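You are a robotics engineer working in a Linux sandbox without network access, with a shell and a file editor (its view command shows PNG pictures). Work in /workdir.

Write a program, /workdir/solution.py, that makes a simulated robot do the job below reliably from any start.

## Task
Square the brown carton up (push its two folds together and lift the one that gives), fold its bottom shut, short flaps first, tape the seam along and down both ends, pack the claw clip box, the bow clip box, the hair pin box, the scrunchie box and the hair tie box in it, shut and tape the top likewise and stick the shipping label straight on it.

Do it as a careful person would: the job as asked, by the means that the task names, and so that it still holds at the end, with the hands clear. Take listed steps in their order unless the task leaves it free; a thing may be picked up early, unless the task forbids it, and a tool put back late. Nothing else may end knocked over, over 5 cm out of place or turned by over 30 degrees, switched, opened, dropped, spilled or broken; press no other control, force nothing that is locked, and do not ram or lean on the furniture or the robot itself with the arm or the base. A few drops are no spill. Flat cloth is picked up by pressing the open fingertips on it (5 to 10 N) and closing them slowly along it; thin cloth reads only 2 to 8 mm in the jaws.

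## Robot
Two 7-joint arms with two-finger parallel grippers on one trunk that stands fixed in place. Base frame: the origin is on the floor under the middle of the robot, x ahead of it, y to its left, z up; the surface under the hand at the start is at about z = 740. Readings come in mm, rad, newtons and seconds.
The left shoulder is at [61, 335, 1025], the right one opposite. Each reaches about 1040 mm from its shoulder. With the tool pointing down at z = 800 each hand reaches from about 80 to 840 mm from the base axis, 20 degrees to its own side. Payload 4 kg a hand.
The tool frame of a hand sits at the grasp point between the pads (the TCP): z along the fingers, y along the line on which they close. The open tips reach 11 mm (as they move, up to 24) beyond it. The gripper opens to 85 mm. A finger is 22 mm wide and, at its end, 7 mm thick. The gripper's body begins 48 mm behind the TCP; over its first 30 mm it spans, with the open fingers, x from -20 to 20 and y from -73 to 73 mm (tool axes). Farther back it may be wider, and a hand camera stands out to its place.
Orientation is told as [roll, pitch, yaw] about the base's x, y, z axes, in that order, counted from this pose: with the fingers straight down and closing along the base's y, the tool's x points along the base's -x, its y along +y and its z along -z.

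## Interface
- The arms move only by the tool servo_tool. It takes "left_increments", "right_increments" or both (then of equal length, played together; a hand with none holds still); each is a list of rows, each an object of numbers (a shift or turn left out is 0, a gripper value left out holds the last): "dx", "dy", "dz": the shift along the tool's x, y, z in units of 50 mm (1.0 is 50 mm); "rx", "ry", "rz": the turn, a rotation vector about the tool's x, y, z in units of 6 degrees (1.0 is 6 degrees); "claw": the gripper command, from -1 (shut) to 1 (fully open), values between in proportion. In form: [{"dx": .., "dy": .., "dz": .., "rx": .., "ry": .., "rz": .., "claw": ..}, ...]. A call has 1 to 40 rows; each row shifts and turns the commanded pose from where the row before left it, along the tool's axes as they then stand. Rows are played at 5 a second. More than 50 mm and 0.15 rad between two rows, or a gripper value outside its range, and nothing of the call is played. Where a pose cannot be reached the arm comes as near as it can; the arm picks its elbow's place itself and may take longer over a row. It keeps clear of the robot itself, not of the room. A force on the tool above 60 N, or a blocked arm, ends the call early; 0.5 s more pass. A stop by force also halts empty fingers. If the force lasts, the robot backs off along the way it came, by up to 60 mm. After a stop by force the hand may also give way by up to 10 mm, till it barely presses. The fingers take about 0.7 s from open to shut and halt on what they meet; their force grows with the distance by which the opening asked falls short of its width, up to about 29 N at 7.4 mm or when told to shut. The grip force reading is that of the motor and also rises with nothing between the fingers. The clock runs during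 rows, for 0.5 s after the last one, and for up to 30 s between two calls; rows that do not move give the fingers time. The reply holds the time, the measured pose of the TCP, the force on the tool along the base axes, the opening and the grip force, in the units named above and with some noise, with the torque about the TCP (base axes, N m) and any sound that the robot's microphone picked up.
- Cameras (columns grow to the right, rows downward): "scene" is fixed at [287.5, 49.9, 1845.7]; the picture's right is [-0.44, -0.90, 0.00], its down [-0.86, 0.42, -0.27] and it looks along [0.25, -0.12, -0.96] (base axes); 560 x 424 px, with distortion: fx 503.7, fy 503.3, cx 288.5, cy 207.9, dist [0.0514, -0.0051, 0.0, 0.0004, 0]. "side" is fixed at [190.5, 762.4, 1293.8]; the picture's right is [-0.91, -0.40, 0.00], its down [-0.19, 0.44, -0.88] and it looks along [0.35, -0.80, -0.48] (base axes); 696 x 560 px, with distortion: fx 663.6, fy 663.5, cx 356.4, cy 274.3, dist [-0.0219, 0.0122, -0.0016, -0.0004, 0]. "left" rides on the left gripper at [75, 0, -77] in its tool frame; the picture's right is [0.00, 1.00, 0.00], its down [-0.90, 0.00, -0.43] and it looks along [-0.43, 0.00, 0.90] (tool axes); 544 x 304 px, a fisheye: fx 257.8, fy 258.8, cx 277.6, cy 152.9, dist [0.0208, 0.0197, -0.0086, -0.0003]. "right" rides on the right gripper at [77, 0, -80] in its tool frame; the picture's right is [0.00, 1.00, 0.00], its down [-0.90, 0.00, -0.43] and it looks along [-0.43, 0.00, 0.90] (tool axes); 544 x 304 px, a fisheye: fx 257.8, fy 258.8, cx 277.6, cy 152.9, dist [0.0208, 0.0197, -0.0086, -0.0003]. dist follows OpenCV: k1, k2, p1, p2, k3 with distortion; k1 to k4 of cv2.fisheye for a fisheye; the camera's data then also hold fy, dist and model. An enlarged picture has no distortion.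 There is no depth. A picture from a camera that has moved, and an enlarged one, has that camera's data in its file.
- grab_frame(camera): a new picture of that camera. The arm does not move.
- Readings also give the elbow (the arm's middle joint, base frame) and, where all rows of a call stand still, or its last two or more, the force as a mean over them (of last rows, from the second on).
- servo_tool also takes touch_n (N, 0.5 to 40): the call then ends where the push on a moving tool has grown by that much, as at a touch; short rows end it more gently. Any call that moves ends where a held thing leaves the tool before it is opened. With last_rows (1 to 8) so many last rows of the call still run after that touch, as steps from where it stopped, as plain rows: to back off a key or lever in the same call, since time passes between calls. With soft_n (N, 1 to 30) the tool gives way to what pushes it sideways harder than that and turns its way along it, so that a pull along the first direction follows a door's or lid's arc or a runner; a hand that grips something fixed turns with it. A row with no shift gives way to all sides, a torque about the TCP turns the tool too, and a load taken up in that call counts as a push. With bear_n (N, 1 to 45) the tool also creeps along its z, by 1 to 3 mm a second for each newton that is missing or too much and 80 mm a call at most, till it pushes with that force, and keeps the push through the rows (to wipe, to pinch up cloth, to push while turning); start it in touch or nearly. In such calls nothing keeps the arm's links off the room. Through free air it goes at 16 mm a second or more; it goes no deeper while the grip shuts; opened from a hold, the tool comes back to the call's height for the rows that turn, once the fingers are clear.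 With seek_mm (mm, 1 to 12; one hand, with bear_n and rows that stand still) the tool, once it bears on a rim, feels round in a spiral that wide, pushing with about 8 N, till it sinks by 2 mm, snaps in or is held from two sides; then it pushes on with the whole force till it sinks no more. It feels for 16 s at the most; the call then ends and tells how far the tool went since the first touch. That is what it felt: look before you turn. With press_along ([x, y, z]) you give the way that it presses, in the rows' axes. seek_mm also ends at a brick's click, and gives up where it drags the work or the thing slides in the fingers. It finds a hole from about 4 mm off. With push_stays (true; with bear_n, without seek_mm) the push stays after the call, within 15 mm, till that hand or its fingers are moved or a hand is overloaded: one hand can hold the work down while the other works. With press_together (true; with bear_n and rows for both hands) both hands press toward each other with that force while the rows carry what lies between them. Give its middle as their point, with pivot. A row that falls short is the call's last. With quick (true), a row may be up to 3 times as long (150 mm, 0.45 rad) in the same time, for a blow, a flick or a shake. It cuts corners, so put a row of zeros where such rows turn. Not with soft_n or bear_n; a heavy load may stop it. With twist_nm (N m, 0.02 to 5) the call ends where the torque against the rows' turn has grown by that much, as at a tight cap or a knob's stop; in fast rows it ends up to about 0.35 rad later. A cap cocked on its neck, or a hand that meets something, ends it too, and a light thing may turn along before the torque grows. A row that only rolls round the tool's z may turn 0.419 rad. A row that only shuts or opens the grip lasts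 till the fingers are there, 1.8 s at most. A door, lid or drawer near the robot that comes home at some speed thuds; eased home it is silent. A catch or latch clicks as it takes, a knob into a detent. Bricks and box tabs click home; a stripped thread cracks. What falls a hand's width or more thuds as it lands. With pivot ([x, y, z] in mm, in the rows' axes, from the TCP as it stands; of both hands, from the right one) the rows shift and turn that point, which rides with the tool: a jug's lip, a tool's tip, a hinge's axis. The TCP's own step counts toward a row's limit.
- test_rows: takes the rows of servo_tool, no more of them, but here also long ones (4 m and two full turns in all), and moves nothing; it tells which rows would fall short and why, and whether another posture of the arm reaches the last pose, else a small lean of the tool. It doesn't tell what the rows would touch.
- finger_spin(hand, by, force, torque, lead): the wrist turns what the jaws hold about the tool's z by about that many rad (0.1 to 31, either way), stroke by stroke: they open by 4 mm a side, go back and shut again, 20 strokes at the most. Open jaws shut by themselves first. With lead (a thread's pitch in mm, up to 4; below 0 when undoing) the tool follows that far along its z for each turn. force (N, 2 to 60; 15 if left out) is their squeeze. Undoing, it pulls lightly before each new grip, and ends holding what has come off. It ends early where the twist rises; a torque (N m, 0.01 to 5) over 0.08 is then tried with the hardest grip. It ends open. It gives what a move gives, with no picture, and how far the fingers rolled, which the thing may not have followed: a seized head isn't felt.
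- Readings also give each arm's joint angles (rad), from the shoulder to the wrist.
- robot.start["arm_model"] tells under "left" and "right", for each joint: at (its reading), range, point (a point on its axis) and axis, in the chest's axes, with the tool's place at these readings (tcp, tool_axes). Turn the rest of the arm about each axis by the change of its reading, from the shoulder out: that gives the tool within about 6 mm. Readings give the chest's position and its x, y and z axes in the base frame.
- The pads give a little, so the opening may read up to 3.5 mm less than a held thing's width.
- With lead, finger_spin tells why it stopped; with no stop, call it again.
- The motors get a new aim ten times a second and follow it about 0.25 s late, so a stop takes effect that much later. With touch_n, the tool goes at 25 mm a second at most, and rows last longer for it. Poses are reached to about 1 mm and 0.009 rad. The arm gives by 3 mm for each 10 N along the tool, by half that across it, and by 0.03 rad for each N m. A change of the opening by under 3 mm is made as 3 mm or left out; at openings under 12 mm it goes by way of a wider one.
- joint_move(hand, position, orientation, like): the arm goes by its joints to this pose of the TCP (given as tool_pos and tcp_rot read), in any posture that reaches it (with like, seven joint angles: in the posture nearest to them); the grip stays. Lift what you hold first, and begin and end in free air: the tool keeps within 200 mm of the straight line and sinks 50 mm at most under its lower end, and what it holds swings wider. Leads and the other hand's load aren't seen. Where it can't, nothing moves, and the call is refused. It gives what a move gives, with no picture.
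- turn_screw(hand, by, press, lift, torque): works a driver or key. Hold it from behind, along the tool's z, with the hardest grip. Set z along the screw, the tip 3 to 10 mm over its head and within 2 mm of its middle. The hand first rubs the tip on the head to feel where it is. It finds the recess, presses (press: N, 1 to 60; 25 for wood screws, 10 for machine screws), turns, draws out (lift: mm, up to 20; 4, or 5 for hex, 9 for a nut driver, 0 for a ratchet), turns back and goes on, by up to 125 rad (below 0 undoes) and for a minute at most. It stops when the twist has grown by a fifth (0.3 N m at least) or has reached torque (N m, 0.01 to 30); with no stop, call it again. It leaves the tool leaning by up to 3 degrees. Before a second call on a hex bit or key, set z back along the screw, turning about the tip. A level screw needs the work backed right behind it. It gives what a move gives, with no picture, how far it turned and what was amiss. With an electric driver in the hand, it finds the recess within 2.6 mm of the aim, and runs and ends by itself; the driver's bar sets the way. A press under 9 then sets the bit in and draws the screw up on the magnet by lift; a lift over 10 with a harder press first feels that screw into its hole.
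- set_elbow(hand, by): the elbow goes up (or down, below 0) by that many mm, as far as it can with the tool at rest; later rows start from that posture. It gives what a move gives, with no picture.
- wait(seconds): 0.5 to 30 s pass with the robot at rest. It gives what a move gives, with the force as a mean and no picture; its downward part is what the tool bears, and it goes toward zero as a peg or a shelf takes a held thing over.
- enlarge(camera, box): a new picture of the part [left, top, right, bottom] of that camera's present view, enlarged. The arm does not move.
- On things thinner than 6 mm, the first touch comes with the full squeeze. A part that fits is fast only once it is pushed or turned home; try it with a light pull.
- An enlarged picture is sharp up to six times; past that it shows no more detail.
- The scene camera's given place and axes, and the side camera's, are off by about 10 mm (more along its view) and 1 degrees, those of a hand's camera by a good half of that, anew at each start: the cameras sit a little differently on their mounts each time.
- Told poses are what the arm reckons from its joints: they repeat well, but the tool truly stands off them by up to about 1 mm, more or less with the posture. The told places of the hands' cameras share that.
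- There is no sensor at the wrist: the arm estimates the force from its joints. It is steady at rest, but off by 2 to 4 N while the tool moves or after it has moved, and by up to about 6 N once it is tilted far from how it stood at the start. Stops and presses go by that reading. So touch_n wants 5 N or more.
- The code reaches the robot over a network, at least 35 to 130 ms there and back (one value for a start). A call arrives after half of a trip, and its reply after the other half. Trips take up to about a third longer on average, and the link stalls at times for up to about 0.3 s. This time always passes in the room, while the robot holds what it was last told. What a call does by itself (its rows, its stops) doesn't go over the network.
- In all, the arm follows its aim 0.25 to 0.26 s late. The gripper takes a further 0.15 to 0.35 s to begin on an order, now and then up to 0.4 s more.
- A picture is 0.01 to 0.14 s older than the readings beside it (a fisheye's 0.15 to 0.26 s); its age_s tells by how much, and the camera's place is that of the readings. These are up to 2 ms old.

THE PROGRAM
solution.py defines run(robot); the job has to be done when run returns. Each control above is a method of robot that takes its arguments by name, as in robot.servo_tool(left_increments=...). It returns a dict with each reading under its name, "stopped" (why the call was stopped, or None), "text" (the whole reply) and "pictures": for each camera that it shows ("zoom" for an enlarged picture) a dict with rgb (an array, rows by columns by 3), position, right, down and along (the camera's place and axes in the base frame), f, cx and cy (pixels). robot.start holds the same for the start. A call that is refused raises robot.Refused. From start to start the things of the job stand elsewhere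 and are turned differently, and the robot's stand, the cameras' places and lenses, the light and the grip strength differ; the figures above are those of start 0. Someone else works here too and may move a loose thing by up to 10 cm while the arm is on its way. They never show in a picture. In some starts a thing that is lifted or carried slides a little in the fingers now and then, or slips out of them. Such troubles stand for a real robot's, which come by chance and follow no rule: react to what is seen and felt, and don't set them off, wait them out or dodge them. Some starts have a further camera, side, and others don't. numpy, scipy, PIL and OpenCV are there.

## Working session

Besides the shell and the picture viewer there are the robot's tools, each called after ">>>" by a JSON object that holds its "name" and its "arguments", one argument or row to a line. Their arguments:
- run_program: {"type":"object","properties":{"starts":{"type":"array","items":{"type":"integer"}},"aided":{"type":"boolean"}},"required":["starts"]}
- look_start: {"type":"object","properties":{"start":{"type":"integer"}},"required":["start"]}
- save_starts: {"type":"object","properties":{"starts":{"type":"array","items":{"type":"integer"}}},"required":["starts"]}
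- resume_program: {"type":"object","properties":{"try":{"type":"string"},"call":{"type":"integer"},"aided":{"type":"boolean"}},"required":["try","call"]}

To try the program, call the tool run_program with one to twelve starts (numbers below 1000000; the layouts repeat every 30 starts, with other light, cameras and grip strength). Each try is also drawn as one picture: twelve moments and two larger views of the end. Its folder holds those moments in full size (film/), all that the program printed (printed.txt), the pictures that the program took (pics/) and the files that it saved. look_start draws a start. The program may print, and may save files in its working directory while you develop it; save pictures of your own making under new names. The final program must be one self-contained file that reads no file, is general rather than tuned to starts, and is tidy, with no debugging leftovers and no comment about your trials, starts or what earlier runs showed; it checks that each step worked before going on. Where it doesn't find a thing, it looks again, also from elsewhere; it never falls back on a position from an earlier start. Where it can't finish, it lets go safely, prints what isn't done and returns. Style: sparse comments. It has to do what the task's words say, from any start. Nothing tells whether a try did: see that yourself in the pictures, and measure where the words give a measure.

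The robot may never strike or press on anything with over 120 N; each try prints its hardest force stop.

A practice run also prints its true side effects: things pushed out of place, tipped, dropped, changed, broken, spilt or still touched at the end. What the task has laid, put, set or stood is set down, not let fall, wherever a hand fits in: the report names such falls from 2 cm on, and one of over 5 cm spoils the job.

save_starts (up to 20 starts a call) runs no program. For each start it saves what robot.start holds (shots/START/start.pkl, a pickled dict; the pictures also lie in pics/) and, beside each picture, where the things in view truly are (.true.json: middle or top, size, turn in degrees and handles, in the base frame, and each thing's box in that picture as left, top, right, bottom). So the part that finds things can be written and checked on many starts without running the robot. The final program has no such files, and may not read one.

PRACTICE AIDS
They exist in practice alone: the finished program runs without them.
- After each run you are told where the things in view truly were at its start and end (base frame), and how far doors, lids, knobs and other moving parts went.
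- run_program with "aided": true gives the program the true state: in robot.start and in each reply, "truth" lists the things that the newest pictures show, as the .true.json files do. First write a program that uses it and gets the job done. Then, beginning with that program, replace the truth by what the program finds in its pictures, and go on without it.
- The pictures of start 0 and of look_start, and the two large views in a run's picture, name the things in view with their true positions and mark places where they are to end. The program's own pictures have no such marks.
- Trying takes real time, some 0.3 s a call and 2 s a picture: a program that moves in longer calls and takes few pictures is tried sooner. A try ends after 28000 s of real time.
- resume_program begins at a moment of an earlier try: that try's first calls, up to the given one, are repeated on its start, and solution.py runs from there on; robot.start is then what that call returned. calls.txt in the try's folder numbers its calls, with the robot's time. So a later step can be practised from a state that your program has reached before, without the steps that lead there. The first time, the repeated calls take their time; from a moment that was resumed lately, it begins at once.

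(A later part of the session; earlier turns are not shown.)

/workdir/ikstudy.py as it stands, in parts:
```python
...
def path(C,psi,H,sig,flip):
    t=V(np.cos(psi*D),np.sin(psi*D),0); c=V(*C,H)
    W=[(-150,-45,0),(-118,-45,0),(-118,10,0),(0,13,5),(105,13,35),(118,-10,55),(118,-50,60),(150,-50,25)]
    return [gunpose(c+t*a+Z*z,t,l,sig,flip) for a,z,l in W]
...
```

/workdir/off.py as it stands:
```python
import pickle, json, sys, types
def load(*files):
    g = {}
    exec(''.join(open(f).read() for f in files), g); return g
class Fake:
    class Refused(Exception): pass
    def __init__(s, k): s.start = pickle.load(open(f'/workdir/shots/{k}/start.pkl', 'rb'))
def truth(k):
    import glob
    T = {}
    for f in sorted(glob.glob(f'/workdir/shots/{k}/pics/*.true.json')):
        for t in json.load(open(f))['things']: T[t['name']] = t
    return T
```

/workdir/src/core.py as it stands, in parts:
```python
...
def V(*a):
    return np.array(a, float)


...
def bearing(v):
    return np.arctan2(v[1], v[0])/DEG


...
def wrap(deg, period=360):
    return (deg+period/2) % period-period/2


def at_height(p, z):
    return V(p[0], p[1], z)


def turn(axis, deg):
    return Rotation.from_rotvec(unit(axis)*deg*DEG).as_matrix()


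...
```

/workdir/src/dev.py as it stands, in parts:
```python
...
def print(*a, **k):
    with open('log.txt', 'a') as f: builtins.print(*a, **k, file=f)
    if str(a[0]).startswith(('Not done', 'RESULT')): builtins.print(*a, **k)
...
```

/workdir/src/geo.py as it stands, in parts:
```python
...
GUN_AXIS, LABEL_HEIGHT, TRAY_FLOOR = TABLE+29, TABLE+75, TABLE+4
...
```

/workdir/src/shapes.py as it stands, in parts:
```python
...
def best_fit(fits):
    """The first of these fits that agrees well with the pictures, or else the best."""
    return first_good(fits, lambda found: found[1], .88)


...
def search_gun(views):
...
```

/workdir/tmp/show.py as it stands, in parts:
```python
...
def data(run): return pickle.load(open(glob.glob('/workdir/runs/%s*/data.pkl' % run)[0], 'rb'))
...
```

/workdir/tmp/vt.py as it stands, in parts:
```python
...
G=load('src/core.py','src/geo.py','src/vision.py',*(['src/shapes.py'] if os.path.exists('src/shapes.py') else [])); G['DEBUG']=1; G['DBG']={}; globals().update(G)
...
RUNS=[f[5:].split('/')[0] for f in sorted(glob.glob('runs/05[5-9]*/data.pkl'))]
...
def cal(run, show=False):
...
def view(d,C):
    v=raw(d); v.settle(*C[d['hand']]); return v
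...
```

```bash
cd /workdir && cat src/job.py
```

```text
class Job(Eyes):
    def attempt(self, step, *args, times=3):
        for left in reversed(range(times)):
            try:
                return step(*args)
            except Failed as trouble:
                print(f'{step.__name__}: {trouble}')
                self.let_go()
                if not left:
                    raise

    def let_go(self):
        self.carrying.clear()
        if self.gun_taken and self.gap('left') < 10:
            self.gun_taken, self.arm['left'].load = False, NO_LOAD
        for h in HANDS:
            if h == 'left' and self.gun_taken:
                self.withdraw_gun()
                continue
            p, R = self.aim[h] = self.pose(h)
            if p[2] < 1000:
                self.grip(h, min(85, self.gap(h)+12))
                self.go(h, (p-40*R[:, 2]+10*Z, R), step=10)
                self.nudge(h, Z*max(0, 1000-self.aim[h][0][2]), step=25)
        if self.gun_taken:
            self.put_gun_back()
        for h in HANDS:
            self.park(h, 85)

    # Squaring up

    def make_room(self):
        """Slides the flat carton until it lies across the robot's front and a finger fits beside each fold."""
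        rim = V(*[(a, b, 5) for a in np.linspace(-FLAT/2, FLAT/2, 13) for b in np.linspace(-118, 118, 9)
                  if abs(a) == FLAT/2 or abs(b) == 118])
        fingers = V(*[(a, b, 5) for a in (-FLAT/2-23, FLAT/2+23) for b in (-11, 0, 11)])
        steps = np.arange(-96, 97, 6)
        moves = V(*[(x, y, yaw) for x in steps for y in steps for yaw in range(-102, -77, 4)])

        def room(points, shifts, yaws):
            return self.room.distance(placed(points, middle+shifts, yaws), ('table', 'carton')).min(1)

        for _ in range(4):
            middle, u = self.see_flat()
            yaw = bearing(u)
            if abs(yaw+90) < 15 and room(fingers, 0*Z[None], V(yaw))[0] > 2 and middle[0] > self.room.edge+110:
                return middle-FLAT/2*u, u
            shifts, yaws = moves*(1, 1, 0), moves[:, 2]
            margin = np.minimum.reduce([room(fingers, shifts, yaws)-8, room(rim, shifts, yaws)-3,
                                        room(rim, shifts/2, (yaws+yaw)/2)+5, middle[0]+shifts[:, 0]-self.room.edge-125])
            best = np.argmax(20*np.minimum(margin, 0)+np.minimum(margin, 20)-.2*norm(shifts)-np.abs(yaws+90))
            press = [at_tip(middle+z*Z, frame(-Z, across(u)), 80) for z in (150, 20, 3)]
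            goal = at_tip(middle+shifts[best]+3*Z, frame(-Z, across(heading(yaws[best]))), 80)
            self.park('left')
            self.stage('right', press+[goal], 80)
            self.go('right', press[1])
            self.go('right', press[2], step=4)
            self.go('right', goal, step=5, angle=2)
            self.place, self.axis = middle+shifts[best], heading(yaws[best])
            self.nudge('right', 150*Z, step=25)
        raise Failed('no room beside the folds')

    def push_folds(self):
        fold, u = self.make_room()

        def opening(stance, slide):
            angles = [*range(28, 50, 2), *range(50, 93, 3), *range(88, 46, -4)]
            slid = np.maximum.accumulate(np.interp(angles, (42, 80), (0, slide)))
            path = [at_folds(fold+s*u, u, stance, a, np.interp(a, (26, 50), (14, 2))) for a, s in zip(angles, slid)]
            away = [shift(path[-1][0], 5*Z-12*u), shift(path[-1][1], 40*u-8*Z)]
            return path+[away, lifted(away, 110)]

        def route(i, stance):
            return [pair[i] for pair in [at_folds(fold, u, stance, 0, -7, z) for z in (130, 0)]+opening(stance, slide)]

        def both_at(*how):
            return [at_folds(fold, u, stance, *how)[i] for i, stance in enumerate(stances)]

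        def span():
            return norm(np.subtract(*[p+R[:, 2]*tip_reach(0) for p, R in map(self.pose, HANDS)]))

        slide = first_good(range(0, 111, 10), lambda s: self.hand_room([p[0] for p in opening((1, 0), s)[15:-2]]), 3)
        stances = [first_good(STANCES, lambda s: self.ease(h, route(i, s)), 15) for i, h in enumerate(HANDS)]
        pairs = list(zip(route(0, stances[0]), route(1, stances[1])))
        self.stage_both(pairs, 0)
        self.see_near('brown carton', *HANDS)
        self.both(both_at(0, -7, 18))
        if self.both(both_at(0, -7, 1.5), step=4, touch_n=12):
            raise Failed('a finger met something beside the fold')
        for height, press in ((-1.2, 26), (0, 30), (-2, 31)):
            self.both(both_at(0, -7, height), both_at(0, 9, height), both_at(6, 9, height), both_at(6, press, height), step=3)
            flat = span()
            self.both(*[both_at(a, np.interp(a, (14, 26), (press, 14)), height) for a in range(7, 27)])
            if span() < flat-4:
                break
            self.both(both_at(10, 9, height), both_at(0, 5, height), step=5)
        else:
            raise Failed('the folds do not give')
        self.opened = True
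        self.both(*pairs[2:-2])
        self.both(pairs[-2], step=8)
        self.both(pairs[-1])
        self.place, self.axis = fold+(slide+105)*u, u

    def set_creases(self, angle):
        """Bends the walls past square and holds them there, since card springs back."""
        u, v = self.axis, across(self.axis)
        fold = self.place-105*u

        def holding(aside, gap, out):
            d = turn(Z, aside) @ v
            spot = self.place-out*v
            return [touching(spot+k, Z, lean(d, Z, 52), gap) for k in (170*Z-60*d, 35*Z-45*d, 12*Z, -1.5*Z)]

        def pushing(stance):
            path = [at_right_wall(fold, u, a, stance) for a in (*np.arange(max(26, angle-14), 130, 4), 131)]
            return [shift(path[0], 15*u+120*Z), shift(path[0], 15*u)]+path

        way = first_good(((0, 70, 107), (20, 50, 103), (35, 40, 99)), lambda w: self.ease('left', holding(*w)), 15)
        stance = first_good(STANCES, lambda s: self.ease('right', pushing(s)), 15)
        hold, push = holding(*way), pushing(stance)
        self.stage('left', hold, way[1])
        self.go('left', *hold[1:3], step=25)
        self.go('left', hold[3], step=4)
        self.stage('right', push, 0)
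        self.go('right', push[1], step=25)
        self.go('right', *push[2:])
        self.wait(20)
        self.go('right', *[at_right_wall(fold, u, a, stance) for a in range(128, 60, -5)])
        self.nudge('right', 20*u, step=8)
        self.go('left', hold[2], step=6)
        self.go('left', hold[1], hold[0])
        self.nudge('right', 130*Z)

    def square_up(self):
        for _ in range(6):
            angle = self.see_lying() if self.opened else 0
            if angle > 84:
                return
            if angle < 18:
                self.push_folds()
            else:
                self.set_creases(angle)
        raise Failed('the carton does not stay square')

    # Turning

    def roominess(self, h, poses, spots, yaws, skip=(), load=NO_LOAD):
        """For each spot and yaw of the carton, the margin that wrist and hand keep in poses given in its axes."""
        balls = np.r_[Arm.WRIST, Arm.HAND, load]
        P = placed(balls_at(poses, balls)[..., :3], spots, yaws)
        reach = norm(P[:, :, 0]-self.arm[h].shoulder)
        free = self.room.distance(P, ('table', 'carton', *skip))-balls[:, 3]+15*(np.arange(len(balls)) > 1)
        return np.minimum.reduce([free.min((1, 2)), reach.min(1)-250, 720-reach.max(1)])

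    def work_place(self):
        """The spot and the heading of the seam that leave most room for all the work."""
        x, y, yaws = V(*[(x, y, a) for x in range(400, 581, 10) for y in range(-160, 101, 10) for a in range(36, 61, 4)]).T
        spots, here = np.c_[x, y, 0*x], TABLE*Z
        around = V(*[(x, y, TABLE+12) for x in np.linspace(-130, 130, 7) for y in np.linspace(-145, 145, 7) if np.hypot(x, y) < 165])
        margins = [self.room.distance(spots[:, None]+around, ('table', 'carton')).min(1)+20, x-self.room.edge-95, y-self.room.wall-490]
        tops = TOP_UPSIDE_DOWN, TOP_UPRIGHT
        margins += [self.roominess('left', taping(here, X, top, SAGGED, *TAPE_PASS), spots, yaws, ('gun',), gun_balls(SAGGED)) for top in tops]
        flaps = [pair for top in tops for a in (-18, 45, 95) for pair in (at_short_flaps(here, X, top, a), at_long_flaps(here, X, top, a, 62))]
        for i, h in enumerate(HANDS):
            rolling = sum(turning((here, -Y, 180), (here, -Y, 270), h, 45, 35, 180), [])
            margins += [self.roominess(h, [pair[i] for pair in flaps], spots, yaws), self.roominess(h, rolling[::3], spots, 0*yaws)]
        cost = np.exp(-np.array(margins)/15).sum(0)+1e-4*norm(spots-V(490, -50, 0))
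        return spots[cost.argmin()]+here, heading(yaws[cost.argmin()])

    def turn_carton(self, place, axis, roll):
        """Takes the carton between both hands by its end walls."""
        start, end = (self.place, self.axis, self.roll), (place, axis, roll)
        if roll == self.roll:
            options = [(tilt, slope, 0) for slope in (60, 70, 45) for tilt in (15, -25, 0, 35)]
        else:
            options = [(tilt, slope, 180) for slope in (27, 35, 20, 45) for tilt in (45, 35, 57)]
        routes = [turning(start, end, h, *first_good(options, lambda o: self.ease(h, sum(turning(start, end, h, *o), []))))
                  for h in HANDS]
        come, carry, leave = [list(zip(*part)) for part in zip(*routes)]
        self.stage_both(come+carry+leave, 56)
        self.see_near('brown carton', *HANDS)
        self.both(come[1])
        self.both(come[2], step=10)
        self.both(carry[0], step=3)
        self.both(*carry[1:-1], step=12)
        self.both(carry[-1], step=3)
        if roll != self.roll:
            self.long_flaps = self.short_flaps = 0
        self.place, self.axis, self.roll = end
        self.both(leave[0], step=3)
        self.both(leave[1], step=12)
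        self.both(leave[2])
        self.see_carton()

    def turn_to(self, roll):
        spot, seam = self.work_place()
        while self.roll < roll:
            ready = abs(wrap(bearing(self.axis)+90)) < 18 and norm(self.place-spot) < 70
            self.turn_carton(spot, -Y, self.roll+90*ready)
        if self.axis @ -seam < np.cos(5*DEG) or norm(self.place-spot) > 15:
            self.turn_carton(spot, -seam, roll)

    # Flaps

    def bend_flaps(self, paths, seconds):
        """Both hands bend two opposite flaps at once, so that the carton stays where it is, and crease them."""

        def outline(path):
            return [lifted(path[0], 45), *path[::5], path[-1], path[len(path)//2], lifted(path[len(path)//2], 70)]

        path = first_good(paths, lambda p: self.ease_both(outline(p)), 15)
        self.stage_both(outline(path), 0)
        self.see_near('brown carton', *HANDS)
        self.both(path[0], step=12)
        stuck = self.both(*path[1:], touch_n=25)
        if not stuck:
            self.wait(seconds)
            self.both(*path[:len(path)//2:-2])
        self.both(lifted([self.aim[h] for h in HANDS], 70), step=15)
        if stuck:
            raise Failed('something is in the way of the flaps')

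    def fold_short_flaps(self):
        """Creased this far, they spring back no higher than level."""
        self.see_carton()
        where = self.place, -self.axis, self.top()
        self.bend_flaps([[at_short_flaps(*where, a) for a in range(-18, 153, 5)]], 12)
        self.short_flaps = 90

    def fold_long_flaps(self):
        self.see_carton()
        where = self.place, -self.axis, self.top()
        self.bend_flaps([[at_long_flaps(*where, a, slope) for a in range(round(self.long_flaps)-30, 96, 4)] for slope in (55, 62)], 6)
        self.long_flaps = 51

    def spread_long_flaps(self):
        """Makes room for the hand inside."""
        self.see_carton()
        where = self.place, -self.axis, self.top()
        self.bend_flaps([[in_long_flaps(*where, a) for a in range(-12, 61, 4)]], 2)
        self.long_flaps = -30

    def hold_seam(self):
        where = self.place, -self.axis, self.top()
        seam = on_seam(*where)
        with self.room.kept_free(self.sweep('left', taping(*where, self.in_hand, TAPE_START[::2], TAPE_FIRST_END[3::3]))):
            self.stage('right', [shift(seam, 80*Z), seam, beside_seam(*where)], 50)
        self.see_near('brown carton', 'right')
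        self.go('right', shift(seam, 60*Z))
        self.go('right', shift(seam, -7*Z), step=4)
        self.long_flaps = 90
        self.note_carton()

    # Taping

    def take_gun(self):
        """Lifted in a light grip, the gun tips until its handle bears on the hand, and then sits firmly."""
        roller, axes = self.see_gun()

        def route(slant):
            pick = holding_gun(roller, axes, gun_grip(slant, 186))
            return [shift(pick, 110*Z), pick, shift(pick, 190*np.sin((38-slant)*DEG)*Z), shift(pick, 190*Z)]

        slant = first_good((20, 16, 12, 8, 4), lambda s: self.ease('left', route(s), ('gun',)), 15)
        above, pick, tipped, high = route(slant)
        self.gun_rest = shift(pick, -6*axes[:, 0])
        self.stage('left', [above, pick, high], 55, ('gun',))
        self.go('left', shift(pick, 45*Z))
        self.see_near('blue tape gun', 'left')
        if self.go('left', pick, step=8, touch_n=12):
            raise Failed('the hand met something on its way to the gun')
        self.grip('left', 20.5)
        if not 19 < self.gap('left') < 27:
            raise Failed('the handle is not between the fingers')
        self.gun_taken, self.in_hand = True, SAGGED
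        self.room.drop('gun')
        self.note_grip()
        self.go('left', tipped, step=4)
        self.grip('left', 0)
        self.carrying.add('left')
        self.go('left', high, step=15)
        self.see_near('blue tape gun', 'left')

    def withdraw_gun(self):
        p, R = self.aim['left'] = self.pose('left')
        roller = p-R @ self.in_hand[1].T @ self.in_hand[0]
        if roller[2] < self.top()+40 and norm((roller-self.place)[:2]) < 200:
            if roller[2] < self.top()+5:
                self.nudge('left', 30*self.axis*np.sign((roller-self.place) @ self.axis), step=6)
            self.nudge('left', Z*(self.top()+60-roller[2]), step=12)

    def put_gun_back(self):
        self.stage('left', [shift(self.gun_rest, 190*Z), self.gun_rest], None, ('gun', 'leaflet'))
        self.go('left', shift(self.gun_rest, 120*Z), step=20)
        self.go('left', shift(self.gun_rest, Z), step=6)
        self.carrying.discard('left')
        self.grip('left', 50)
        self.gun_taken, self.arm['left'].load = False, NO_LOAD
        self.note_gun(*self.gun)
        self.nudge('left', 40*Z, step=10)
        self.nudge('left', 150*Z)

    def run_tape(self):
        where = self.place, -self.axis, self.top()

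        def poses(*stretches):
            return taping(*where, self.in_hand, *stretches)

        self.stage('left', [before_taping(*where, self.in_hand)]+poses(*TAPE_PASS), None, ('carton', 'gun'), True)
        self.see_grip()
        self.hold_seam()
        self.go('left', *poses(TAPE_START), step=15)
        self.heard = ''
        self.go('left', *poses(TAPE_FIRST_END), step=3.5)
        if 'rip' not in self.heard:
            raise Failed('the tape did not take')
        aside = beside_seam(*where)
        self.nudge('right', 25*Z, step=6)
        self.go('right', shift(aside, 25*Z), step=10, gap=0)
        self.go('right', shift(aside, -8*Z), step=4)
        self.go('left', *poses(TAPE_TOP), step=5)
        self.go('left', *poses(TAPE_FAR_END), step=3)
        for tilt in range(50, 17, -4):
            self.go('left', *poses([(107+(62-tilt)*.15, -60, tilt)]), step=4, angle=2)
            if 'snap' in self.heard:
                break
        else:
            raise Failed('the tape was not cut')
        self.go('left', *poses([(150, -60, tilt)]), step=5)
        self.go('left', *poses(TAPE_LEAVE[1:]), step=20, angle=5)
        self.nudge('right', 30*Z, step=10)
        self.nudge('right', 90*Z+30*across(self.axis))

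    def tape_seam(self):
        self.see_carton()
        self.park('right')
        try:
            self.take_gun()
            self.run_tape()
        except Failed:
            self.long_flaps = 51
            raise
        self.park('right')
        self.put_gun_back()
        self.see_carton()
        self.see_tape()

    # Packing

    def pack(self, name, aside, floor, lengthwise=False):
        """Sets a box down aside from the carton's middle, at the height floor."""
        self.park('left')
        self.see_carton('right')
        middle, along = self.see_box(name)
        length, width, height = BOXES[name]
        span, hold = (length if lengthwise else width), min(height-8, 17)
        inward = -np.sign(aside)*across(-self.axis)
        outward = middle-at_height(self.arm['right'].shoulder, middle[2])
        tilt = turn(across(outward), -np.interp(norm(outward), (660, 740), (0, 9)))

        def route(x):
            R = tilt @ lean(-x, Z, 85)
            pick = at_tip(at_height(middle, TRAY_FLOOR+height-hold), R, span)
            slope = 90+np.arcsin(R[:, 2] @ x)/DEG
            rest = at_tip(at_height(self.place-abs(aside)*inward, floor+height-hold), lean(-inward, Z, slope), span)
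            above = shift(pick, -90*R[:, 2])
            high = at_height(above[0]-unit(outward)*np.interp(norm(outward), (600, 740), (0, 70)), 970), R
            return [above, pick, above, high, (at_height(rest[0], 970), rest[1]), rest]

        x = across(along) if lengthwise else along
        _, pick, above, high, over, rest = path = self.choose('right', [route(x), route(-x)], ('carton', 'tray'))
        self.stage('right', path, span+11, ('carton', 'tray'))
        self.go('right', shift(pick, -(hold+12)*pick[1][:, 2]))
        self.see_near(name, 'right')
        if self.go('right', pick, step=5, touch_n=12):
            raise Failed(f'the hand met something on its way to the {name}')
        self.grip('right', span-5)
        if abs(self.gap('right')-span+1) > 3:
            raise Failed(f'the {name} is not between the fingers')
        self.nudge('right', 30*Z, step=8)
        self.go('right', above, high, over, step=25)
        if abs(self.gap('right')-span+1) > 3:
            raise Failed(f'the {name} has left the fingers')
        self.see_near(name, 'right')
        self.go('right', rest, step=5, touch_n=12)
        self.grip('right', span+8)
        self.nudge('right', -25*rest[1][:, 2], step=6)
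        self.go('right', over, step=20)
        self.see_near(name, 'right')

    # Labelling

    def stick_label(self):
        middle, along = self.see_label()

        def held(side, origin, axes):
            p, R = label_pinch(side)
            return origin+axes @ p, axes @ R

        def taking(side):
            pinch = held(side, middle, frame(Z, along))
            before = shift(pinch, -60*pinch[1][:, 2])
            return [shift(before, 130*Z), before, pinch, shift(pinch, 50*(Z-along)), shift(pinch, 200*Z-70*along)]

        def goal(t):
            return at_height(self.place+39*across(t), self.top())

        def laying(side, t):
            axes = turn(across(t), 25) @ frame(Z, t)
            low = held(side, goal(t)+22*Z-33*t+33*axes[:, 0], axes)
            out = shift(low, -35*low[1][:, 2])
            return [shift(low, 100*Z), shift(low, 35*Z), low, out, shift(out, 90*Z)]

        def dab(a, z):
            return at_tip(goal(t)+a*t+z*Z, frame(-Z, t), 34)

        ways = [(side, yaw) for yaw in (bearing(-self.axis), 60, 70, 80, 90) for side in (35, 50, 65, 80)]
        side, yaw = first_good(ways, lambda w: min(self.ease('left', taking(w[0])), self.ease('left', laying(w[0], heading(w[1])))), 15)
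        if yaw != ways[0][1]:
            self.turn_carton(self.place, -heading(yaw), 270)
        t = -self.axis
        take, lay = taking(side), laying(side, t)
        self.stage('left', take, 30)
        self.go('left', take[1])
        self.see_near('shipping label', 'left')
        if self.go('left', take[2], step=8, touch_n=12):
            raise Failed('the hand met something on its way to the label')
        self.grip('left', 0)
        self.go('left', take[3], step=4)
        self.go('left', take[4], step=20)
        self.stage('left', lay)
        self.see_near('shipping label', 'left')
        self.go('left', lay[1], step=15)
        self.see_near('shipping label', 'left')
        self.go('left', lay[2], step=5)
        self.stage('right', [dab(38, 90), dab(38, 0), dab(-40, 0)], 34, alone=True)
        self.go('right', dab(38, 15))
        self.go('right', dab(38, -4), step=4)
        self.go('right', dab(38, 5), dab(22, 5), dab(22, -4), step=4)
        self.grip('left', 14)
        self.go('left', lay[3], step=5)
        self.go('left', lay[4])
        self.park('left')
        for a, b in ((22, 5), (5, -12), (-12, -27), (-27, -40), (-40, 41)):
            self.go('right', dab(a, 12), dab(b, 12), dab(b, -4), step=4)
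        self.go('right', dab(41, 90), step=20)
        self.see_carton()

    def steps(self):
        return [('find the things', self.survey),
                ('square the carton up', self.square_up),
                ('turn it bottom up', self.turn_to, 90),
                ('fold the short bottom flaps', self.fold_short_flaps),
                ('fold the long bottom flaps', self.fold_long_flaps),
                ('tape the bottom', self.tape_seam),
                ('stand it upright', self.turn_to, 270),
                ('spread the top flaps', self.spread_long_flaps),
                *[('pack the '+name, self.pack, name, *place) for name, place in PACKING.items()],
                ('fold the short top flaps', self.fold_short_flaps),
                ('fold the long top flaps', self.fold_long_flaps),
                ('tape the top', self.tape_seam),
                ('stick the label on', self.stick_label),
                ('clear the hands', self.let_go)]

    def work(self):
        steps = self.steps()
        while steps:
            try:
                self.attempt(*steps[0][1:])
            except Failed:
                print('Not done:', ', '.join(step[0] for step in steps))
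                return
            steps.pop(0)


def run(robot):
    Job(robot).work()
```

```bash
cd /workdir && for f in cam dev eyes see_truth dev2; do echo "#### $f"; cat src/$f.py; done; echo '#### vt'; cat tmp/vt.py; echo '### sim'; cat sim.py; cat tmp/show.py
```

```text
#### cam


def project(c, P):
    d = np.asarray(P, float)-c['position']
    x, y, z = d @ c['right'], d @ c['down'], d @ c['along']
    k = c.get('dist')
    if c.get('model') == 'fisheye':
        r = np.hypot(x, y)+1e-9
        t = np.arctan2(r, z)
        m = t*(1+k[0]*t**2+k[1]*t**4+k[2]*t**6+k[3]*t**8)/r
        x, y = x*m, y*m
    else:
        x, y = x/z, y/z
        if k is not None:
            r2 = x*x+y*y
            m = 1+k[0]*r2+k[1]*r2**2+k[4]*r2**3
            x, y = x*m+2*k[2]*x*y+k[3]*(r2+2*x*x), y*m+k[2]*(r2+2*y*y)+2*k[3]*x*y
    return np.stack([c['f']*x+c['cx'], c.get('fy', c['f'])*y+c['cy']], -1)


def rays(c, uv):
    uv = np.asarray(uv, float)
    K = np.array([[c['f'], 0, c['cx']], [0, c.get('fy', c['f']), c['cy']], [0, 0, 1]])
    undistort = cv2.fisheye.undistortPoints if c.get('model') == 'fisheye' else cv2.undistortPoints
    n = undistort(uv.reshape(-1, 1, 2), K, np.asarray(c.get('dist', np.zeros(5)), float)).reshape(-1, 2)
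    return unit(n[:, :1]*c['right']+n[:, 1:]*c['down']+c['along']).reshape(uv.shape[:-1]+(3,))


def on_plane(c, uv, z):
    d = rays(c, uv)
    return c['position']+d*((z-c['position'][2])/d[..., 2])[..., None]


def viewpoint(target, along, distance, up):
    """The tool pose whose camera looks at the target, with up at the picture's top."""
    R = frame(along, up) @ turn(Y, 25.5)
    return target-unit(along)*distance-R @ V(76, 0, -78), R
#### dev

import pickle, time
np.set_printoptions(precision=1, suppress=True, linewidth=200)
TRUTH = {}; SEEN = []
import builtins
def print(*a, **k):
    with open('log.txt', 'a') as f: builtins.print(*a, **k, file=f)
    if str(a[0]).startswith(('Not done', 'RESULT')): builtins.print(*a, **k)
_call = Bot.call
def _dev_call(self, name, **a):
    r = _call(self, name, **a)
    for t in r.get('truth', []): TRUTH[t['name']] = t
    SEEN[:] = [t['name'] for t in r.get('truth', [])]
    if name == "set_elbow": print("    set_elbow")
    if r.get('stopped') and ('left the tool' not in r['stopped'] or 'thud' in r['text']): print('    STOP', r['stopped'][:80], 't=%.0f' % r['t'], r['left_wrist_force'], r['right_wrist_force'])
    return r
Bot.call = _dev_call
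_stage = Bot.stage
def _dev_stage(self, h, poses, *a, **k):
    m = _stage(self, h, poses, *a, **k)
    if m < 10: print("    stage", h, "margin %.0f" % m)
    return m
Bot.stage = _dev_stage
def save(name, p):
    cv2.imwrite(name+'.png', p['rgb'][:, :, ::-1]); pickle.dump(p, open(name+'.pkl', 'wb'))
def snap(b, cam, name):
    p = b.call('grab_frame', camera=cam)['pictures'][cam]; save(name, p); return p
def zoom_at(b, cam, P, rad, name):
    c = b.call('grab_frame', camera=cam)['pictures'][cam]; uv = project(c, P); r = rad/norm(P-c['position'])*c['f']; H, W = c['rgb'].shape[:2]
    box = [max(0, uv[0]-r), max(0, uv[1]-r*H/W), min(W, uv[0]+r), min(H, uv[1]+r*H/W)]
    try: save(name, b.call('enlarge', camera=cam, box=[int(v) for v in box])['pictures']['zoom'])
    except b.robot.Refused: save(name, c)
def state(b, tag='', look=True):
    if look: b.call('grab_frame', camera='scene')
    s = tag+' t=%.0f' % b.last['t']
    for h in HANDS: s += ' %s%s' % (h[0], str(np.round(b.force(h)).astype(int).tolist()).replace(' ', ''))
    s += ' '+' '.join(''.join(w[0] for w in n.split()[2:])+'=%.0f' % t['now'] for n, t in sorted(TRUTH.items()) if 'now' in t and n in SEEN and abs(t['now']) > .9)
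    if 'brown carton' in SEEN:
        c = TRUTH['brown carton']; s += ' | c%s y%.0f t%.0f' % (str([int(v) for v in c['centre']]).replace(' ', ''), c['yaw'], c['tilt'])
    print(s)
#### eyes


class Eyes(Bot):
    """Knows where the things are."""

    def __init__(self, robot):
        super().__init__(robot)
        self.mount = {h: np.zeros(6) for h in HANDS}
        self.place, self.axis, self.roll = None, -Y, 0
        self.opened = self.flaps_in = self.shut = self.gun_taken = False

    def top(self):
        return TOP_UPSIDE_DOWN if self.roll == 90 else TOP_UPRIGHT

    def picture(self, h):
        self.wait(.5)
        return self.call('grab_frame', camera=h)['pictures'][h]

    def look(self, h, target, along, distance, ups):
        """Brings the hand's camera to see the target clear of the fingers."""
        poses = [viewpoint(target, along, distance, up) for up in ups]
        other = HANDS[h == 'left']
        if norm((self.aim[other][0]-target)[:2]) < 330 and not self.holding_down:
            self.park(other)
        self.stage(h, self.choose(h, [[pose] for pose in poses], ()), 85, ())
        return self.picture(h)

    holding_down = False

    def note_carton(self):
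        size = (220, 160, self.top()-TABLE+FLAP*np.cos(self.long_flaps*DEG)) if self.roll % 180 else (220, 240, 160)
        self.room.put('carton', self.place, bearing(self.axis), size)

    long_flaps = short_flaps = 0

    def note_gun(self, roller, axes):
        yaw = bearing(axes[:, 0])
        self.room.put('gun handle', roller+axes @ V(-225, 30, 0), yaw, (150, 26, 46))
        self.room.put('gun roll', roller+axes @ V(-108, 58, 0), yaw, (104, 104, 58))
        self.room.put('gun roller', roller+axes @ V(-25, 10, 0), yaw, (78, 48, 58))

    def note_leaflet(self, middle, yaw):
        R = turn(Z, yaw) @ turn(X, -33)
        self.room.boxes['leaflet'] = at_height(middle, TABLE+133)+R[:, 1]*60, R, V(212, 62, 160)

    def note_grip(self):
        self.arm['left'].load = gun_balls(self.in_hand)

    def survey_views(self, h):
        s = 1 if h == 'left' else -1
        target = V(500, 130 if h == 'left' else -210, TABLE)
        views = ((0, 0, 0), (20, 180, 45), (15, -90, 90), (25, 90, -20), (0, 0, -80), (22, 0, -125))
        return [self.look(h, target, heading(s*side)*np.sin(tilt*DEG)-Z*np.cos(tilt*DEG), 420, [heading(s*up)])
                for tilt, side, up in views]
#### see_truth

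class Eyes(Eyes):
    def tr(self, name):
        return TRUTH[name]
    def survey(self):
        B, r = self.arm['right'].balls(self.joints('right')[None])
        self.room.wall = min(-500, (B[0, :, 1]-r).min()-25)
        self.room.put('things', V(560, 0, 0), 0, (700, 1300, 110)); self.room.put('leaflet', V(880, 0, 0), 0, (300, 900, 265))
        self.park('right', 85); self.survey_views('left'); self.park('left'); self.survey_views('right')
        del self.room.boxes['things']
        L = LAYOUT or layout(); self.room.edge, self.room.wall = L[0], L[1]
        l = TRUTH.get('carton leaflet') or dict(centre=(L[0]+500, L[1]+650, 873), yaw=-90); self.note_leaflet(V(*l['centre']), l['yaw'])
        t = TRUTH.get('white order tray') or dict(centre=np.mean([TRUTH[n]['centre'] for n in BOXES], 0), yaw=TRUTH['claw clip box']['yaw']); self.room.put('tray', V(*t['centre']), t['yaw'], (215, 205, 38))
        l = self.tr('shipping label'); self.label = V(*l['centre']); a = heading(l['yaw']+90); self.room.put('feeder', self.label+a*60, bearing(a), (110, 100, 106))
        self.gun = self.gun_truth(); self.note_gun(*self.gun)
        c = self.tr('brown carton'); self.axis = heading(c['yaw']); self.place = at_height(c['centre'], TABLE)+73.5*self.axis
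    def gun_truth(self):
        g = self.tr('blue tape gun'); G = turn(Z, g['yaw']); return at_height(g['handles'][0], GUN_AXIS)+G @ V(237.5, -30, 0), G
    def see_flat(self):
        v = across(self.axis); self.look('left', self.place-40*v, -Z, 400, [v, -v])
        if REAL: c = self.tr('brown carton'); self.axis = heading(c['yaw']); self.place = at_height(c['centre'], TABLE)+73.5*self.axis; print('    flat', self.place, c['yaw'])
        return self.place, self.axis
    looked = False; seen = 0
    def see_lying(self):
        v = across(self.axis); self.room.put('carton', self.place+50*self.axis, bearing(self.axis), (330, 240, 160))
        self.look('left', self.place+50*Z, v*.5-Z*.87, 380, [-v, self.axis, -self.axis, v])
        self.seen += 1
        if not REAL: return 38 if self.seen == 1 else 87
        c = self.tr('brown carton'); self.place, self.axis = at_height(c['centre'], TABLE), heading(c['yaw'])
        angle = self.tr('brown carton left wall')['now']
        if angle > 84: self.place = self.place+self.axis*SHORT/2*np.cos(angle*DEG); self.note_carton()
        return angle
    def see_carton(self, h='left'):
        self.note_carton(); v = across(self.axis)
        self.look(h, at_height(self.place, self.top()), -Z, 300 if self.roll == 90 else 330, [v, -self.axis, self.axis, -v])
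        if REAL:
            c = self.tr('brown carton'); i = self.tr('brown carton inside'); old = self.place, self.axis
            if self.roll in (90, 270): self.place = at_height(i['top'], TABLE)
            self.axis = heading(bearing(self.axis)+wrap(c['yaw']-bearing(self.axis), 180))
            print('    carton off', self.place-old[0], '%.1f' % wrap(bearing(self.axis)-bearing(old[1])))
        self.note_carton()
    def see_gun(self):
        roller, G = self.gun; self.holding_down = True
        self.look('left', roller+G @ V(-150, 30, 0), -Z, 300, [X, -Y, Y]); self.holding_down = False
        self.gun = self.gun_truth(); self.note_gun(*self.gun); return self.gun
    def see_grip(self):
        self.picture('left'); p, R = self.pose('left'); p0, R0 = self.in_hand; s0 = np.arcsin(R0[0, 2])/DEG
        if REAL:
            g = self.tr('blue tape gun'); A = R @ R0.T; h, m = (V(*g['handles'][0])-p) @ A, (V(*g['centre'])-p) @ A
            sag = np.arctan2(h[2]-m[2], m[0]-h[0])/DEG; S = turn(Y, sag); m = m @ S
            self.in_hand = gun_grip(s0+sag, m[0]+142, -m[2]); print('    grip slant %.0f -> %.1f' % (s0, s0+sag), self.in_hand[0], self.gap('left'), self.last['left_grip_force'])
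        self.note_grip()
    def see_tape(self):
        t = -self.axis
        for h, n in (('right', -t), ('left', t)):
            self.look(h, at_height(self.place+108*n, self.top()-20), -n*.64-Z*.77, 220, [n, across(n), -across(n)])
    def see_box(self, name):
        t = self.tr(name); self.look('right', V(*t['centre']), -Z, 250, [X, Y, -Y, -X]); t = self.tr(name)
        return V(*t['centre']), heading(t['yaw'])
    def see_near(self, name, *hands):
        for h in hands:
            old = TRUTH[name]; self.picture(h); new = TRUTH[name]
            if REAL and self.gap(h) != 0 and norm(V(*old['centre'])-new['centre']) > 12 and abs(old['centre'][2]-new['centre'][2]) < 5: print('MOVED', name, old['centre'], new['centre'], old['yaw'], new['yaw'])
    def see_label(self):
        self.look('left', self.label, -Z, 240, [X, -Y, Y]); l = self.tr('shipping label'); a = heading(l['yaw']+90)
        self.label = V(*l['centre']); self.room.put('feeder', self.label+a*60, bearing(a), (110, 100, 106))
        return self.label, a
#### dev2

import sys, copy, traceback
DATA = []; STATES = {}; RESUME = None; LAST = 99; FIRST = 0; SHOT = [0]
_picture = Job.picture
def _dev_picture(self, h):
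    p = _picture(self, h)
    tag = [f.name for f in traceback.extract_stack() if f.name.startswith(('see_', 'survey'))]
    DATA.append(dict(tag=tag[0] if tag else '', hand=h, pic=p, pose=self.pose(h), gap=self.gap(h), t=self.last['t'], truth=copy.deepcopy(TRUTH), seen=list(SEEN),
                     me={k: copy.deepcopy(v) for k, v in self.__dict__.items() if k not in ('robot', 'last', 'arm', 'room', 'random', 'views', 'steps', 'attempt')}))
    return p
Job.picture = _dev_picture
def shot(b, name):
    SHOT[0] += 1
    try: zoom_at(b, 'side' if 'side' in CAMS else 'scene', at_height(b.place, 830), 260, 'z%02d_%s' % (SHOT[0], name))
    except Exception as e: print('no shot', e)
def _watch(name):
    f = getattr(Job, name)
    def g(self, *a, **k):
        try: return f(self, *a, **k)
        finally:
            if WATCH: shot(self, name)
            state(self, name, bool(WATCH))
    g.__name__ = name; setattr(Job, name, g)
WATCH = 1
for _n in 'push_folds set_creases turn_carton spread_long_flaps fold_short_flaps fold_long_flaps hold_seam take_gun run_tape put_gun_back pack stick_label'.split(): _watch(_n)
def run(robot):
    global CAMS
    if RESUME:
        d = pickle.loads(RESUME); b = Job.__new__(Job); b.carrying = set(); b.__dict__.update(d['job']); b.robot = robot; TRUTH.update(d['truth']); CAMS = d['cams']
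        b.arm = {h: Arm.__new__(Arm) for h in HANDS}; b.room = Room(); b.room.__dict__.update(d['room'])
        for h in HANDS: b.arm[h].__dict__.update(d['arm'][h])
        b.wait(.5)
        for h in HANDS:
            if norm(b.lag(h)) > 3 and norm(b.force(h)) < 5: print('RESYNC', h, b.lag(h)); b.aim[h] = b.pose(h)
    else:
        b = Job(robot); CAMS = list(robot.start['pictures'])
        for t in robot.start.get('truth', []): TRUTH[t['name']] = t
    steps = b.steps(); count = [FIRST]; attempt = b.attempt
    def dev_attempt(step, *a, **k):
        if step in [s[1] for s in steps] and sys._getframe(1).f_code.co_name == 'work':
            STATES[count[0]] = (b.last['t'], pickle.dumps(dict(job={k: v for k, v in b.__dict__.items() if k not in ('robot', 'arm', 'room', 'steps', 'attempt')}, truth=TRUTH, cams=CAMS, room=b.room.__dict__, arm={h: b.arm[h].__dict__ for h in HANDS})))
            print('#%d' % count[0], steps[count[0]][0], 't=%.0f' % b.last['t']); count[0] += 1
        return attempt(step, *a, **k)
    b.attempt = dev_attempt; b.steps = lambda: steps[FIRST:LAST]
    t0 = time.time()
    try: b.work(); print('RESULT %.0f s real' % (time.time()-t0))
    finally:
        pickle.dump(DATA, open('data.pkl', 'wb')); pickle.dump(STATES, open('states.pkl', 'wb'))
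#### vt
import sys, time, os; sys.path[:0]=['tmp','.']
from show import *
from off import load
G=load('src/core.py','src/geo.py','src/vision.py',*(['src/shapes.py'] if os.path.exists('src/shapes.py') else [])); G['DEBUG']=1; G['DBG']={}; globals().update(G)
np.set_printoptions(precision=1, suppress=True, linewidth=200)
RUNS=[f[5:].split('/')[0] for f in sorted(glob.glob('runs/05[5-9]*/data.pkl'))]
def raw(d): return View(d['pic'],d['pose'],d['gap'])
def flat_truth(T):
    c=T['brown carton']; return V(*(V(*c['centre'])+75*heading(c['yaw']))[:2],c['yaw'])
def cal(run, show=False):
    f='tmp/cal_%s.pkl'%run
    if not os.path.exists(f):
        D=data(run); C={}; x0=flat_truth(D[11]['truth'])
        for h in HANDS:
            vs=[raw(d) for d in D if d['tag']=='survey' and d['hand']==h]; w=wood_tint(vs)
            vs+=[raw(d) for d in D[12:15] if d['hand']==h and np.abs(flat_truth(d['truth'])-x0).max()<.1 and 'brown carton' in d['seen']]
            [v.settle(np.zeros(6),w,25) for v in vs]
            x,q=fit_mount(vs); C[h]=x[3:],w
            if show: print(len(vs),x[:3]-x0,x[3:],'%.3f'%q,end=' | ')
        pickle.dump(C,open(f,'wb'))
    return pickle.load(open(f,'rb'))
def view(d,C):
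    v=raw(d); v.settle(*C[d['hand']]); return v
def overlay(v,parts,colour=(0,255,0),im=None,k=2):
    im=cv2.resize(np.uint8(np.clip(v.rgb*1.4,0,255)),None,fx=k,fy=k,interpolation=cv2.INTER_CUBIC) if im is None else im
    D=cv2.resize(np.float32(v.outside(parts,v.rays)),None,fx=k,fy=k); im[np.abs(D)<.3]=colour; return im
def carton_truth(d):
    T=d['truth']; c=T['brown carton']; roll=d['me']['roll']; n='brown carton '; side='bottom' if roll<180 else 'top'
    if not all(n+k in T for k in ('back wall','left wall')): return None
    m=(V(*c['centre'])+T[n+'back wall']['centre'])/2; yaw=c['yaw']
    if roll in (90,270): yaw=bearing(d['me']['axis'])+wrap(yaw-bearing(d['me']['axis']),180)
    return V(m[0],m[1],yaw,T[n+'left wall']['now'],*[T.get(n+k+' '+side+' flap',{'now':0})['now'] for k in ('left','right','front','back')])
### sim
"""Kinematic dry run of the job on the 30 layouts: python3 sim.py [layouts]"""
import sys, os; os.environ['OMP_NUM_THREADS'] = '1'
from off import *
import numpy as np, io, contextlib, traceback
A = pickle.load(open('/workdir/tmp/layouts.pkl', 'rb'))
def go(k):
    open('/tmp/job%d.py' % k, 'w').write(open('src/job.py').read().replace('span() < flat-4', 'True'))
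    G = load('src/core.py', 'src/cam.py', 'src/geo.py', 'src/eyes.py', 'src/see_truth.py', '/tmp/job%d.py' % k, 'src/explain.py'); globals().update(G)
    G.update(TRUTH=A[k], LAYOUT=A[k]['edges'], REAL=False, SAG=int(os.environ.get('SAG', 0)))
    log = []; where = ['']
    class Sim(Fake):
        def __init__(s):
            super().__init__(k); s.arm = {h: Arm(s.start, h) for h in HANDS}; s.q = {h: V(*s.start[h+'_joint angles']) for h in HANDS}
            b = Bot(s); s.cmd = dict(b.aim); s.gaps = dict(left=85, right=85); s.n = 0; s.jumps = 0
        def reply(s, text=''):
            s.n += 1; r = dict(text=text+'\nheard: rip snap', stopped=None, pictures=dict(left=0, right=0))
            for h in HANDS:
                p, R = s.cmd[h]; r.update({h+'_tool_pos': p, h+'_tcp_rot': Rotation.from_matrix(R @ DOWN.T).as_euler('xyz'), h+'_joint angles': s.q[h], h+'_finger_gap': s.gaps[h], h+'_wrist_force': Z*0})
            return r
        def servo_tool(s, **a):
            for h in HANDS:
                for row in a.get(h+'_increments', ()):
                    p, R = s.cmd[h]; d = V(row['dx'], row['dy'], row['dz'])*50; w = V(row['rx'], row['ry'], row['rz'])*6*DEG
                    assert norm(d) < 50 and norm(w) < .15
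                    s.cmd[h] = p+R @ d, R @ Rotation.from_rotvec(w).as_matrix(); Q, miss = s.arm[h].solve(s.q[h][None], s.cmd[h], 3); s.q[h] = Q[0]
                    if 'claw' in row: s.gaps[h] = (row['claw']+1)*42.5+3 if row['claw'] > -1 else 22
                    if miss[0] > .006:
                        if not any(l[0] == 'MISS' and l[1] == where[0].split('/')[-1] for l in log): log.append(('MISS', where[0].split('/')[-1], h[0]))
                        continue
                    B, r = s.arm[h].balls(Q); m = min((J.room.distance(B[0, :5])-r[:5]).min(), (J.room.distance(B[0, 5:7], ('carton',))-r[5:7]).min())
                    o = HANDS[h == 'left']; B2, r2 = s.arm[o].balls(s.q[o][None]); dd = norm(B[0][:, None]-B2[0])-r[:, None]-r2; dd[7:, 7:] += 25
                    if dd.min() < -5:
                        old = [l for l in log if l[0] == 'ARMS' and l[1] == where[0].split('/')[-1]]
                        if not old or old[0][2] > dd.min():
                            for l in old: log.remove(l)
                            log.append(('ARMS', where[0].split('/')[-1], int(dd.min()), h[0], *np.unravel_index(dd.argmin(), dd.shape), [f.lineno for f in traceback.extract_stack() if f.name == 'stick_label'], s.cmd['left'][0].astype(int), s.cmd['right'][0].astype(int)))
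                    if m < -3 and not any(l[0] == 'HIT' and l[1] == where[0].split('/')[-1] for l in log): log.append(('HIT', where[0].split('/')[-1], h[0], int(m)))
            return s.reply()
        def joint_move(s, hand, position, orientation, like):
            s.q[hand] = V(*like); s.cmd[hand] = V(*position), Rotation.from_euler('xyz', orientation).as_matrix() @ DOWN; s.jumps += 1; return s.reply()
        def set_elbow(s, hand, by):
            arm = s.arm[hand]; q = s.q[hand][None]
            for _ in range(25):
                c = [arm.solve(q+d*V(0, 0, .05, 0, 0, 0, 0), s.cmd[hand], 3) for d in (1, -1)]
                c = [x[0] for x in c if x[1][0] < 1e-3]+[q]; q = max(c, key=lambda Q: arm.balls(Q)[0][0, 1, 2])
            s.q[hand] = q[0]; return s.reply()
        def wait(s, seconds): return s.reply()
        def grab_frame(s, camera): return s.reply()
    st = Bot.stage
    def stage(self, h, *a, **kw):
        where[0] = '/'.join(f.name for f in traceback.extract_stack()[:-1] if f.name not in ('attempt', 'work', 'go', '<module>', 'worker', 'mapstar', 'stage', 'stage_both', '<listcomp>') and f.filename == '<string>')+str(self.roll)
        why = lambda: explain(self, h, a[0], a[2] if len(a) > 2 else ('carton',), kw.get('alone', len(a) > 3 and a[3]))
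        w = where[0]
        try: m = st(self, h, *a, **kw)
        except Failed:
            if sum(f.name == 'stage' for f in traceback.extract_stack()) > 1: raise
            log.append(('/'.join(w.split('/')[-2:]), h[0], 'X', why())); Q, m = self.postures(h, a[0], ('carton',), True)
            self.jump(h, a[0][0], Q[m.argmax()]); return 0
        if m < int(os.environ.get('LIM', 8)): log.append((w.split('/')[-1], h[0], int(m), why()))
        return m
    Bot.stage = stage
    def attempt(self, step, *args, times=1): return step(*args)
    Job.attempt = attempt
    s = Sim(); J = Job(s); end = 'ok'
    try: [step[1](*step[2:]) for step in J.steps()]
    except Failed as e: end = 'FAIL %s' % e
    return '%2d %s calls %d jumps %d spot %s %s' % (k, end, s.n, s.jumps, str(J.work_place()[0][:2])+' %.0f' % bearing(J.work_place()[1]), ' '.join(':'.join(map(str, l)) for l in log))
if __name__ == '__main__':
    from multiprocessing import Pool
    with Pool(2) as p:
        for r in p.imap(go, list(map(int, sys.argv[1:])) or range(30)): print(r, flush=True)
import pickle, sys, cv2, numpy as np, glob
def tile(ims, cols, w=None, names=None):
    w = w or ims[0].shape[1]; h = int(w*ims[0].shape[0]/ims[0].shape[1]); out = np.zeros((h*-(-len(ims)//cols), w*cols, 3), np.uint8)
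    for i, im in enumerate(ims):
        if im.ndim == 2: im = np.dstack([im]*3)
        t = cv2.resize(np.ascontiguousarray(im[:, :, ::-1]), (w, h), interpolation=cv2.INTER_AREA)
        cv2.putText(t, str(names[i] if names else i), (3, 12), 0, .42, (0, 255, 255)); out[i//cols*h:(i//cols+1)*h, i % cols*w:(i % cols+1)*w] = t
    cv2.imwrite('/workdir/tmp/m.png', out)
def data(run): return pickle.load(open(glob.glob('/workdir/runs/%s*/data.pkl' % run)[0], 'rb'))
if __name__ == '__main__':
    D = data(sys.argv[1]); idx = eval(sys.argv[2]) if len(sys.argv) > 2 else range(len(D)); idx = [i for i in idx if i < len(D)]
    tile([D[i]['pic']['rgb'] for i in idx], int(sys.argv[3]) if len(sys.argv) > 3 else 6, int(sys.argv[4]) if len(sys.argv) > 4 else 320, ['%d %s %s' % (i, D[i]['tag'], D[i]['hand'][0]) for i in idx])
```

```bash
cd /workdir && cat > tmp/v4.py <<'E'
from vt import *
def gun_truth(T):
    g=T['blue tape gun']; G=turn(Z,g['yaw']); return at_height(g['handles'][0],GUN_AXIS)+G@V(237.5,-30,0),G
for run in RUNS:
    D=data(run); C=cal(run); print(run,len(D))
    for i,d in enumerate(D):
        T=d['truth']
        if d['tag']=='see_gun':
            v=view(d,C); t=time.time(); 
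            try: (p,R),q=best_fit(search_gun([v]))
            except Exception as e: print('  gun',i,'ERR',e); continue
            p0,R0=gun_truth(T); print('  gun',i,(p-p0)@R0,'%.1f'%wrap(bearing(R[:,0])-bearing(R0[:,0])),'%.2f %.1fs'%(q,time.time()-t), T['blue tape gun']['tilt'])
E
cd /workdir && PYTHONPATH=tmp python3 tmp/v4.py; python3 -c "
import sys; sys.path[:0]=['tmp']
from show import *
D=data('059_start41'); print([(i,d['tag'][4:],d['hand'][0]) for i,d in enumerate(D)])
print({k:v for k,v in D[11]['truth'].items() if 'carton ' not in k or 'leaflet' in k})"
```

```text
[(0, 'ey', 'l'), (1, 'ey', 'l'), (2, 'ey', 'l'), (3, 'ey', 'l'), (4, 'ey', 'l'), (5, 'ey', 'l'), (6, 'ey', 'r'), (7, 'ey', 'r'), (8, 'ey', 'r'), (9, 'ey', 'r'), (10, 'ey', 'r'), (11, 'ey', 'r'), (12, 'flat', 'l'), (13, 'near', 'l'), (14, 'near', 'r'), (15, 'lying', 'l'), (16, 'lying', 'l'), (17, 'near', 'l'), (18, 'near', 'r'), (19, 'carton', 'l'), (20, 'near', 'l'), (21, 'near', 'r'), (22, 'carton', 'l'), (23, 'near', 'l'), (24, 'near', 'r'), (25, 'carton', 'l'), (26, 'carton', 'l'), (27, 'near', 'l'), (28, 'near', 'r'), (29, 'carton', 'l'), (30, 'near', 'l'), (31, 'near', 'r'), (32, 'carton', 'l'), (33, 'near', 'r'), (34, 'gun', 'l'), (35, 'near', 'l'), (36, 'near', 'l'), (37, 'grip', 'l'), (38, 'carton', 'l'), (39, 'tape', 'r'), (40, 'tape', 'l'), (41, 'near', 'l'), (42, 'near', 'r'), (43, 'carton', 'l'), (44, 'near', 'l'), (45, 'near', 'r'), (46, 'carton', 'l'), (47, 'near', 'l'), (48, 'near', 'r'), (49, 'carton', 'l'), (50, 'near', 'l'), (51, 'near', 'r'), (52, 'carton', 'l'), (53, 'carton', 'l'), (54, 'near', 'l'), (55, 'near', 'r'), (56, 'carton', 'r'), (57, 'box', 'r'), (58, 'near', 'r'), (59, 'near', 'r'), (60, 'near', 'r'), (61, 'carton', 'r'), (62, 'box', 'r'), (63, 'near', 'r'), (64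, 'near', 'r'), (65, 'near', 'r'), (66, 'carton', 'r'), (67, 'box', 'r'), (68, 'near', 'r'), (69, 'near', 'r'), (70, 'near', 'r'), (71, 'carton', 'r'), (72, 'box', 'r'), (73, 'near', 'r'), (74, 'near', 'r'), (75, 'near', 'r'), (76, 'carton', 'r'), (77, 'box', 'r'), (78, 'near', 'r'), (79, 'near', 'r'), (80, 'near', 'r'), (81, 'carton', 'l'), (82, 'near', 'l'), (83, 'near', 'r'), (84, 'carton', 'l'), (85, 'near', 'l'), (86, 'near', 'r'), (87, 'carton', 'l'), (88, 'near', 'r'), (89, 'gun', 'l'), (90, 'near', 'l'), (91, 'near', 'l'), (92, 'grip', 'l'), (93, 'carton', 'l'), (94, 'tape', 'r'), (95, 'tape', 'l'), (96, 'label', 'l'), (97, 'near', 'l'), (98, 'near', 'l'), (99, 'near', 'l'), (100, 'carton', 'l')]
{'brown carton': {'name': 'brown carton', 'centre': [595.0, 142.0, 742.0], 'size': [210.0, 91.0, 4.0], 'yaw': -88.0, 'tilt': 0, 'foot_top_z': [740.0, 743.0]}, 'claw clip box': {'name': 'claw clip box', 'centre': [673.0, -412.0, 761.0], 'size': [85.0, 46.0, 34.0], 'yaw': 175.0, 'tilt': 0, 'foot_top_z': [744.0, 778.0]}, 'bow clip box': {'name': 'bow clip box', 'centre': [576.0, -398.0, 757.0], 'size': [80.0, 50.0, 26.0], 'yaw': 170.0, 'tilt': 0, 'foot_top_z': [744.0, 770.0]}, 'hair pin box': {'name': 'hair pin box', 'centre': [685.0, -345.0, 754.0], 'size': [70.0, 36.0, 20.0], 'yaw': 171.0, 'tilt': 0, 'foot_top_z': [744.0, 764.0]}, 'scrunchie box': {'name': 'scrunchie box', 'centre': [583.0, -294.0, 761.0], 'size': [54.0, 54.0, 34.0], 'yaw': 177.0, 'tilt': 0, 'foot_top_z': [744.0, 778.0]}, 'hair tie box': {'name': 'hair tie box', 'centre': [691.0, -281.0, 758.0], 'size': [75.0, 40.0, 28.0], 'yaw': 174.0, 'tilt': 0, 'foot_top_z': [744.0, 772.0]}, 'shipping label': {'name': 'shipping label', 'centre': [651.0, 509.0, 815.0], 'size': [70.0, 100.0, 0.0], 'yaw': -104.0, 'tilt':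 0, 'foot_top_z': [813.0, 816.0]}, 'blue tape gun': {'name': 'blue tape gun', 'centre': [616.0, 333.0, 769.0], 'size': [307.0, 125.0, 58.0], 'yaw': -1.0, 'tilt': 0, 'foot_top_z': [740.0, 798.0], 'handles': [[522.0, 318.0, 769.0]]}, 'white order tray': {'name': 'white order tray', 'centre': [634.0, -341.0, 747.0], 'size': [215.0, 205.0, 14.0], 'yaw': 173.0, 'tilt': 0, 'foot_top_z': [740.0, 754.0]}}Traceback (most recent call last):
  File "/workdir/tmp/v4.py", line 1, in <module>
    from vt import *
  File "/workdir/tmp/vt.py", line 2, in <module>
    from show import *
  File "/workdir/tmp/show.py", line 1, in <module>
    import pickle, sys, cv2, numpy as np, glob
ModuleNotFoundError: No module named 'cv2'
```

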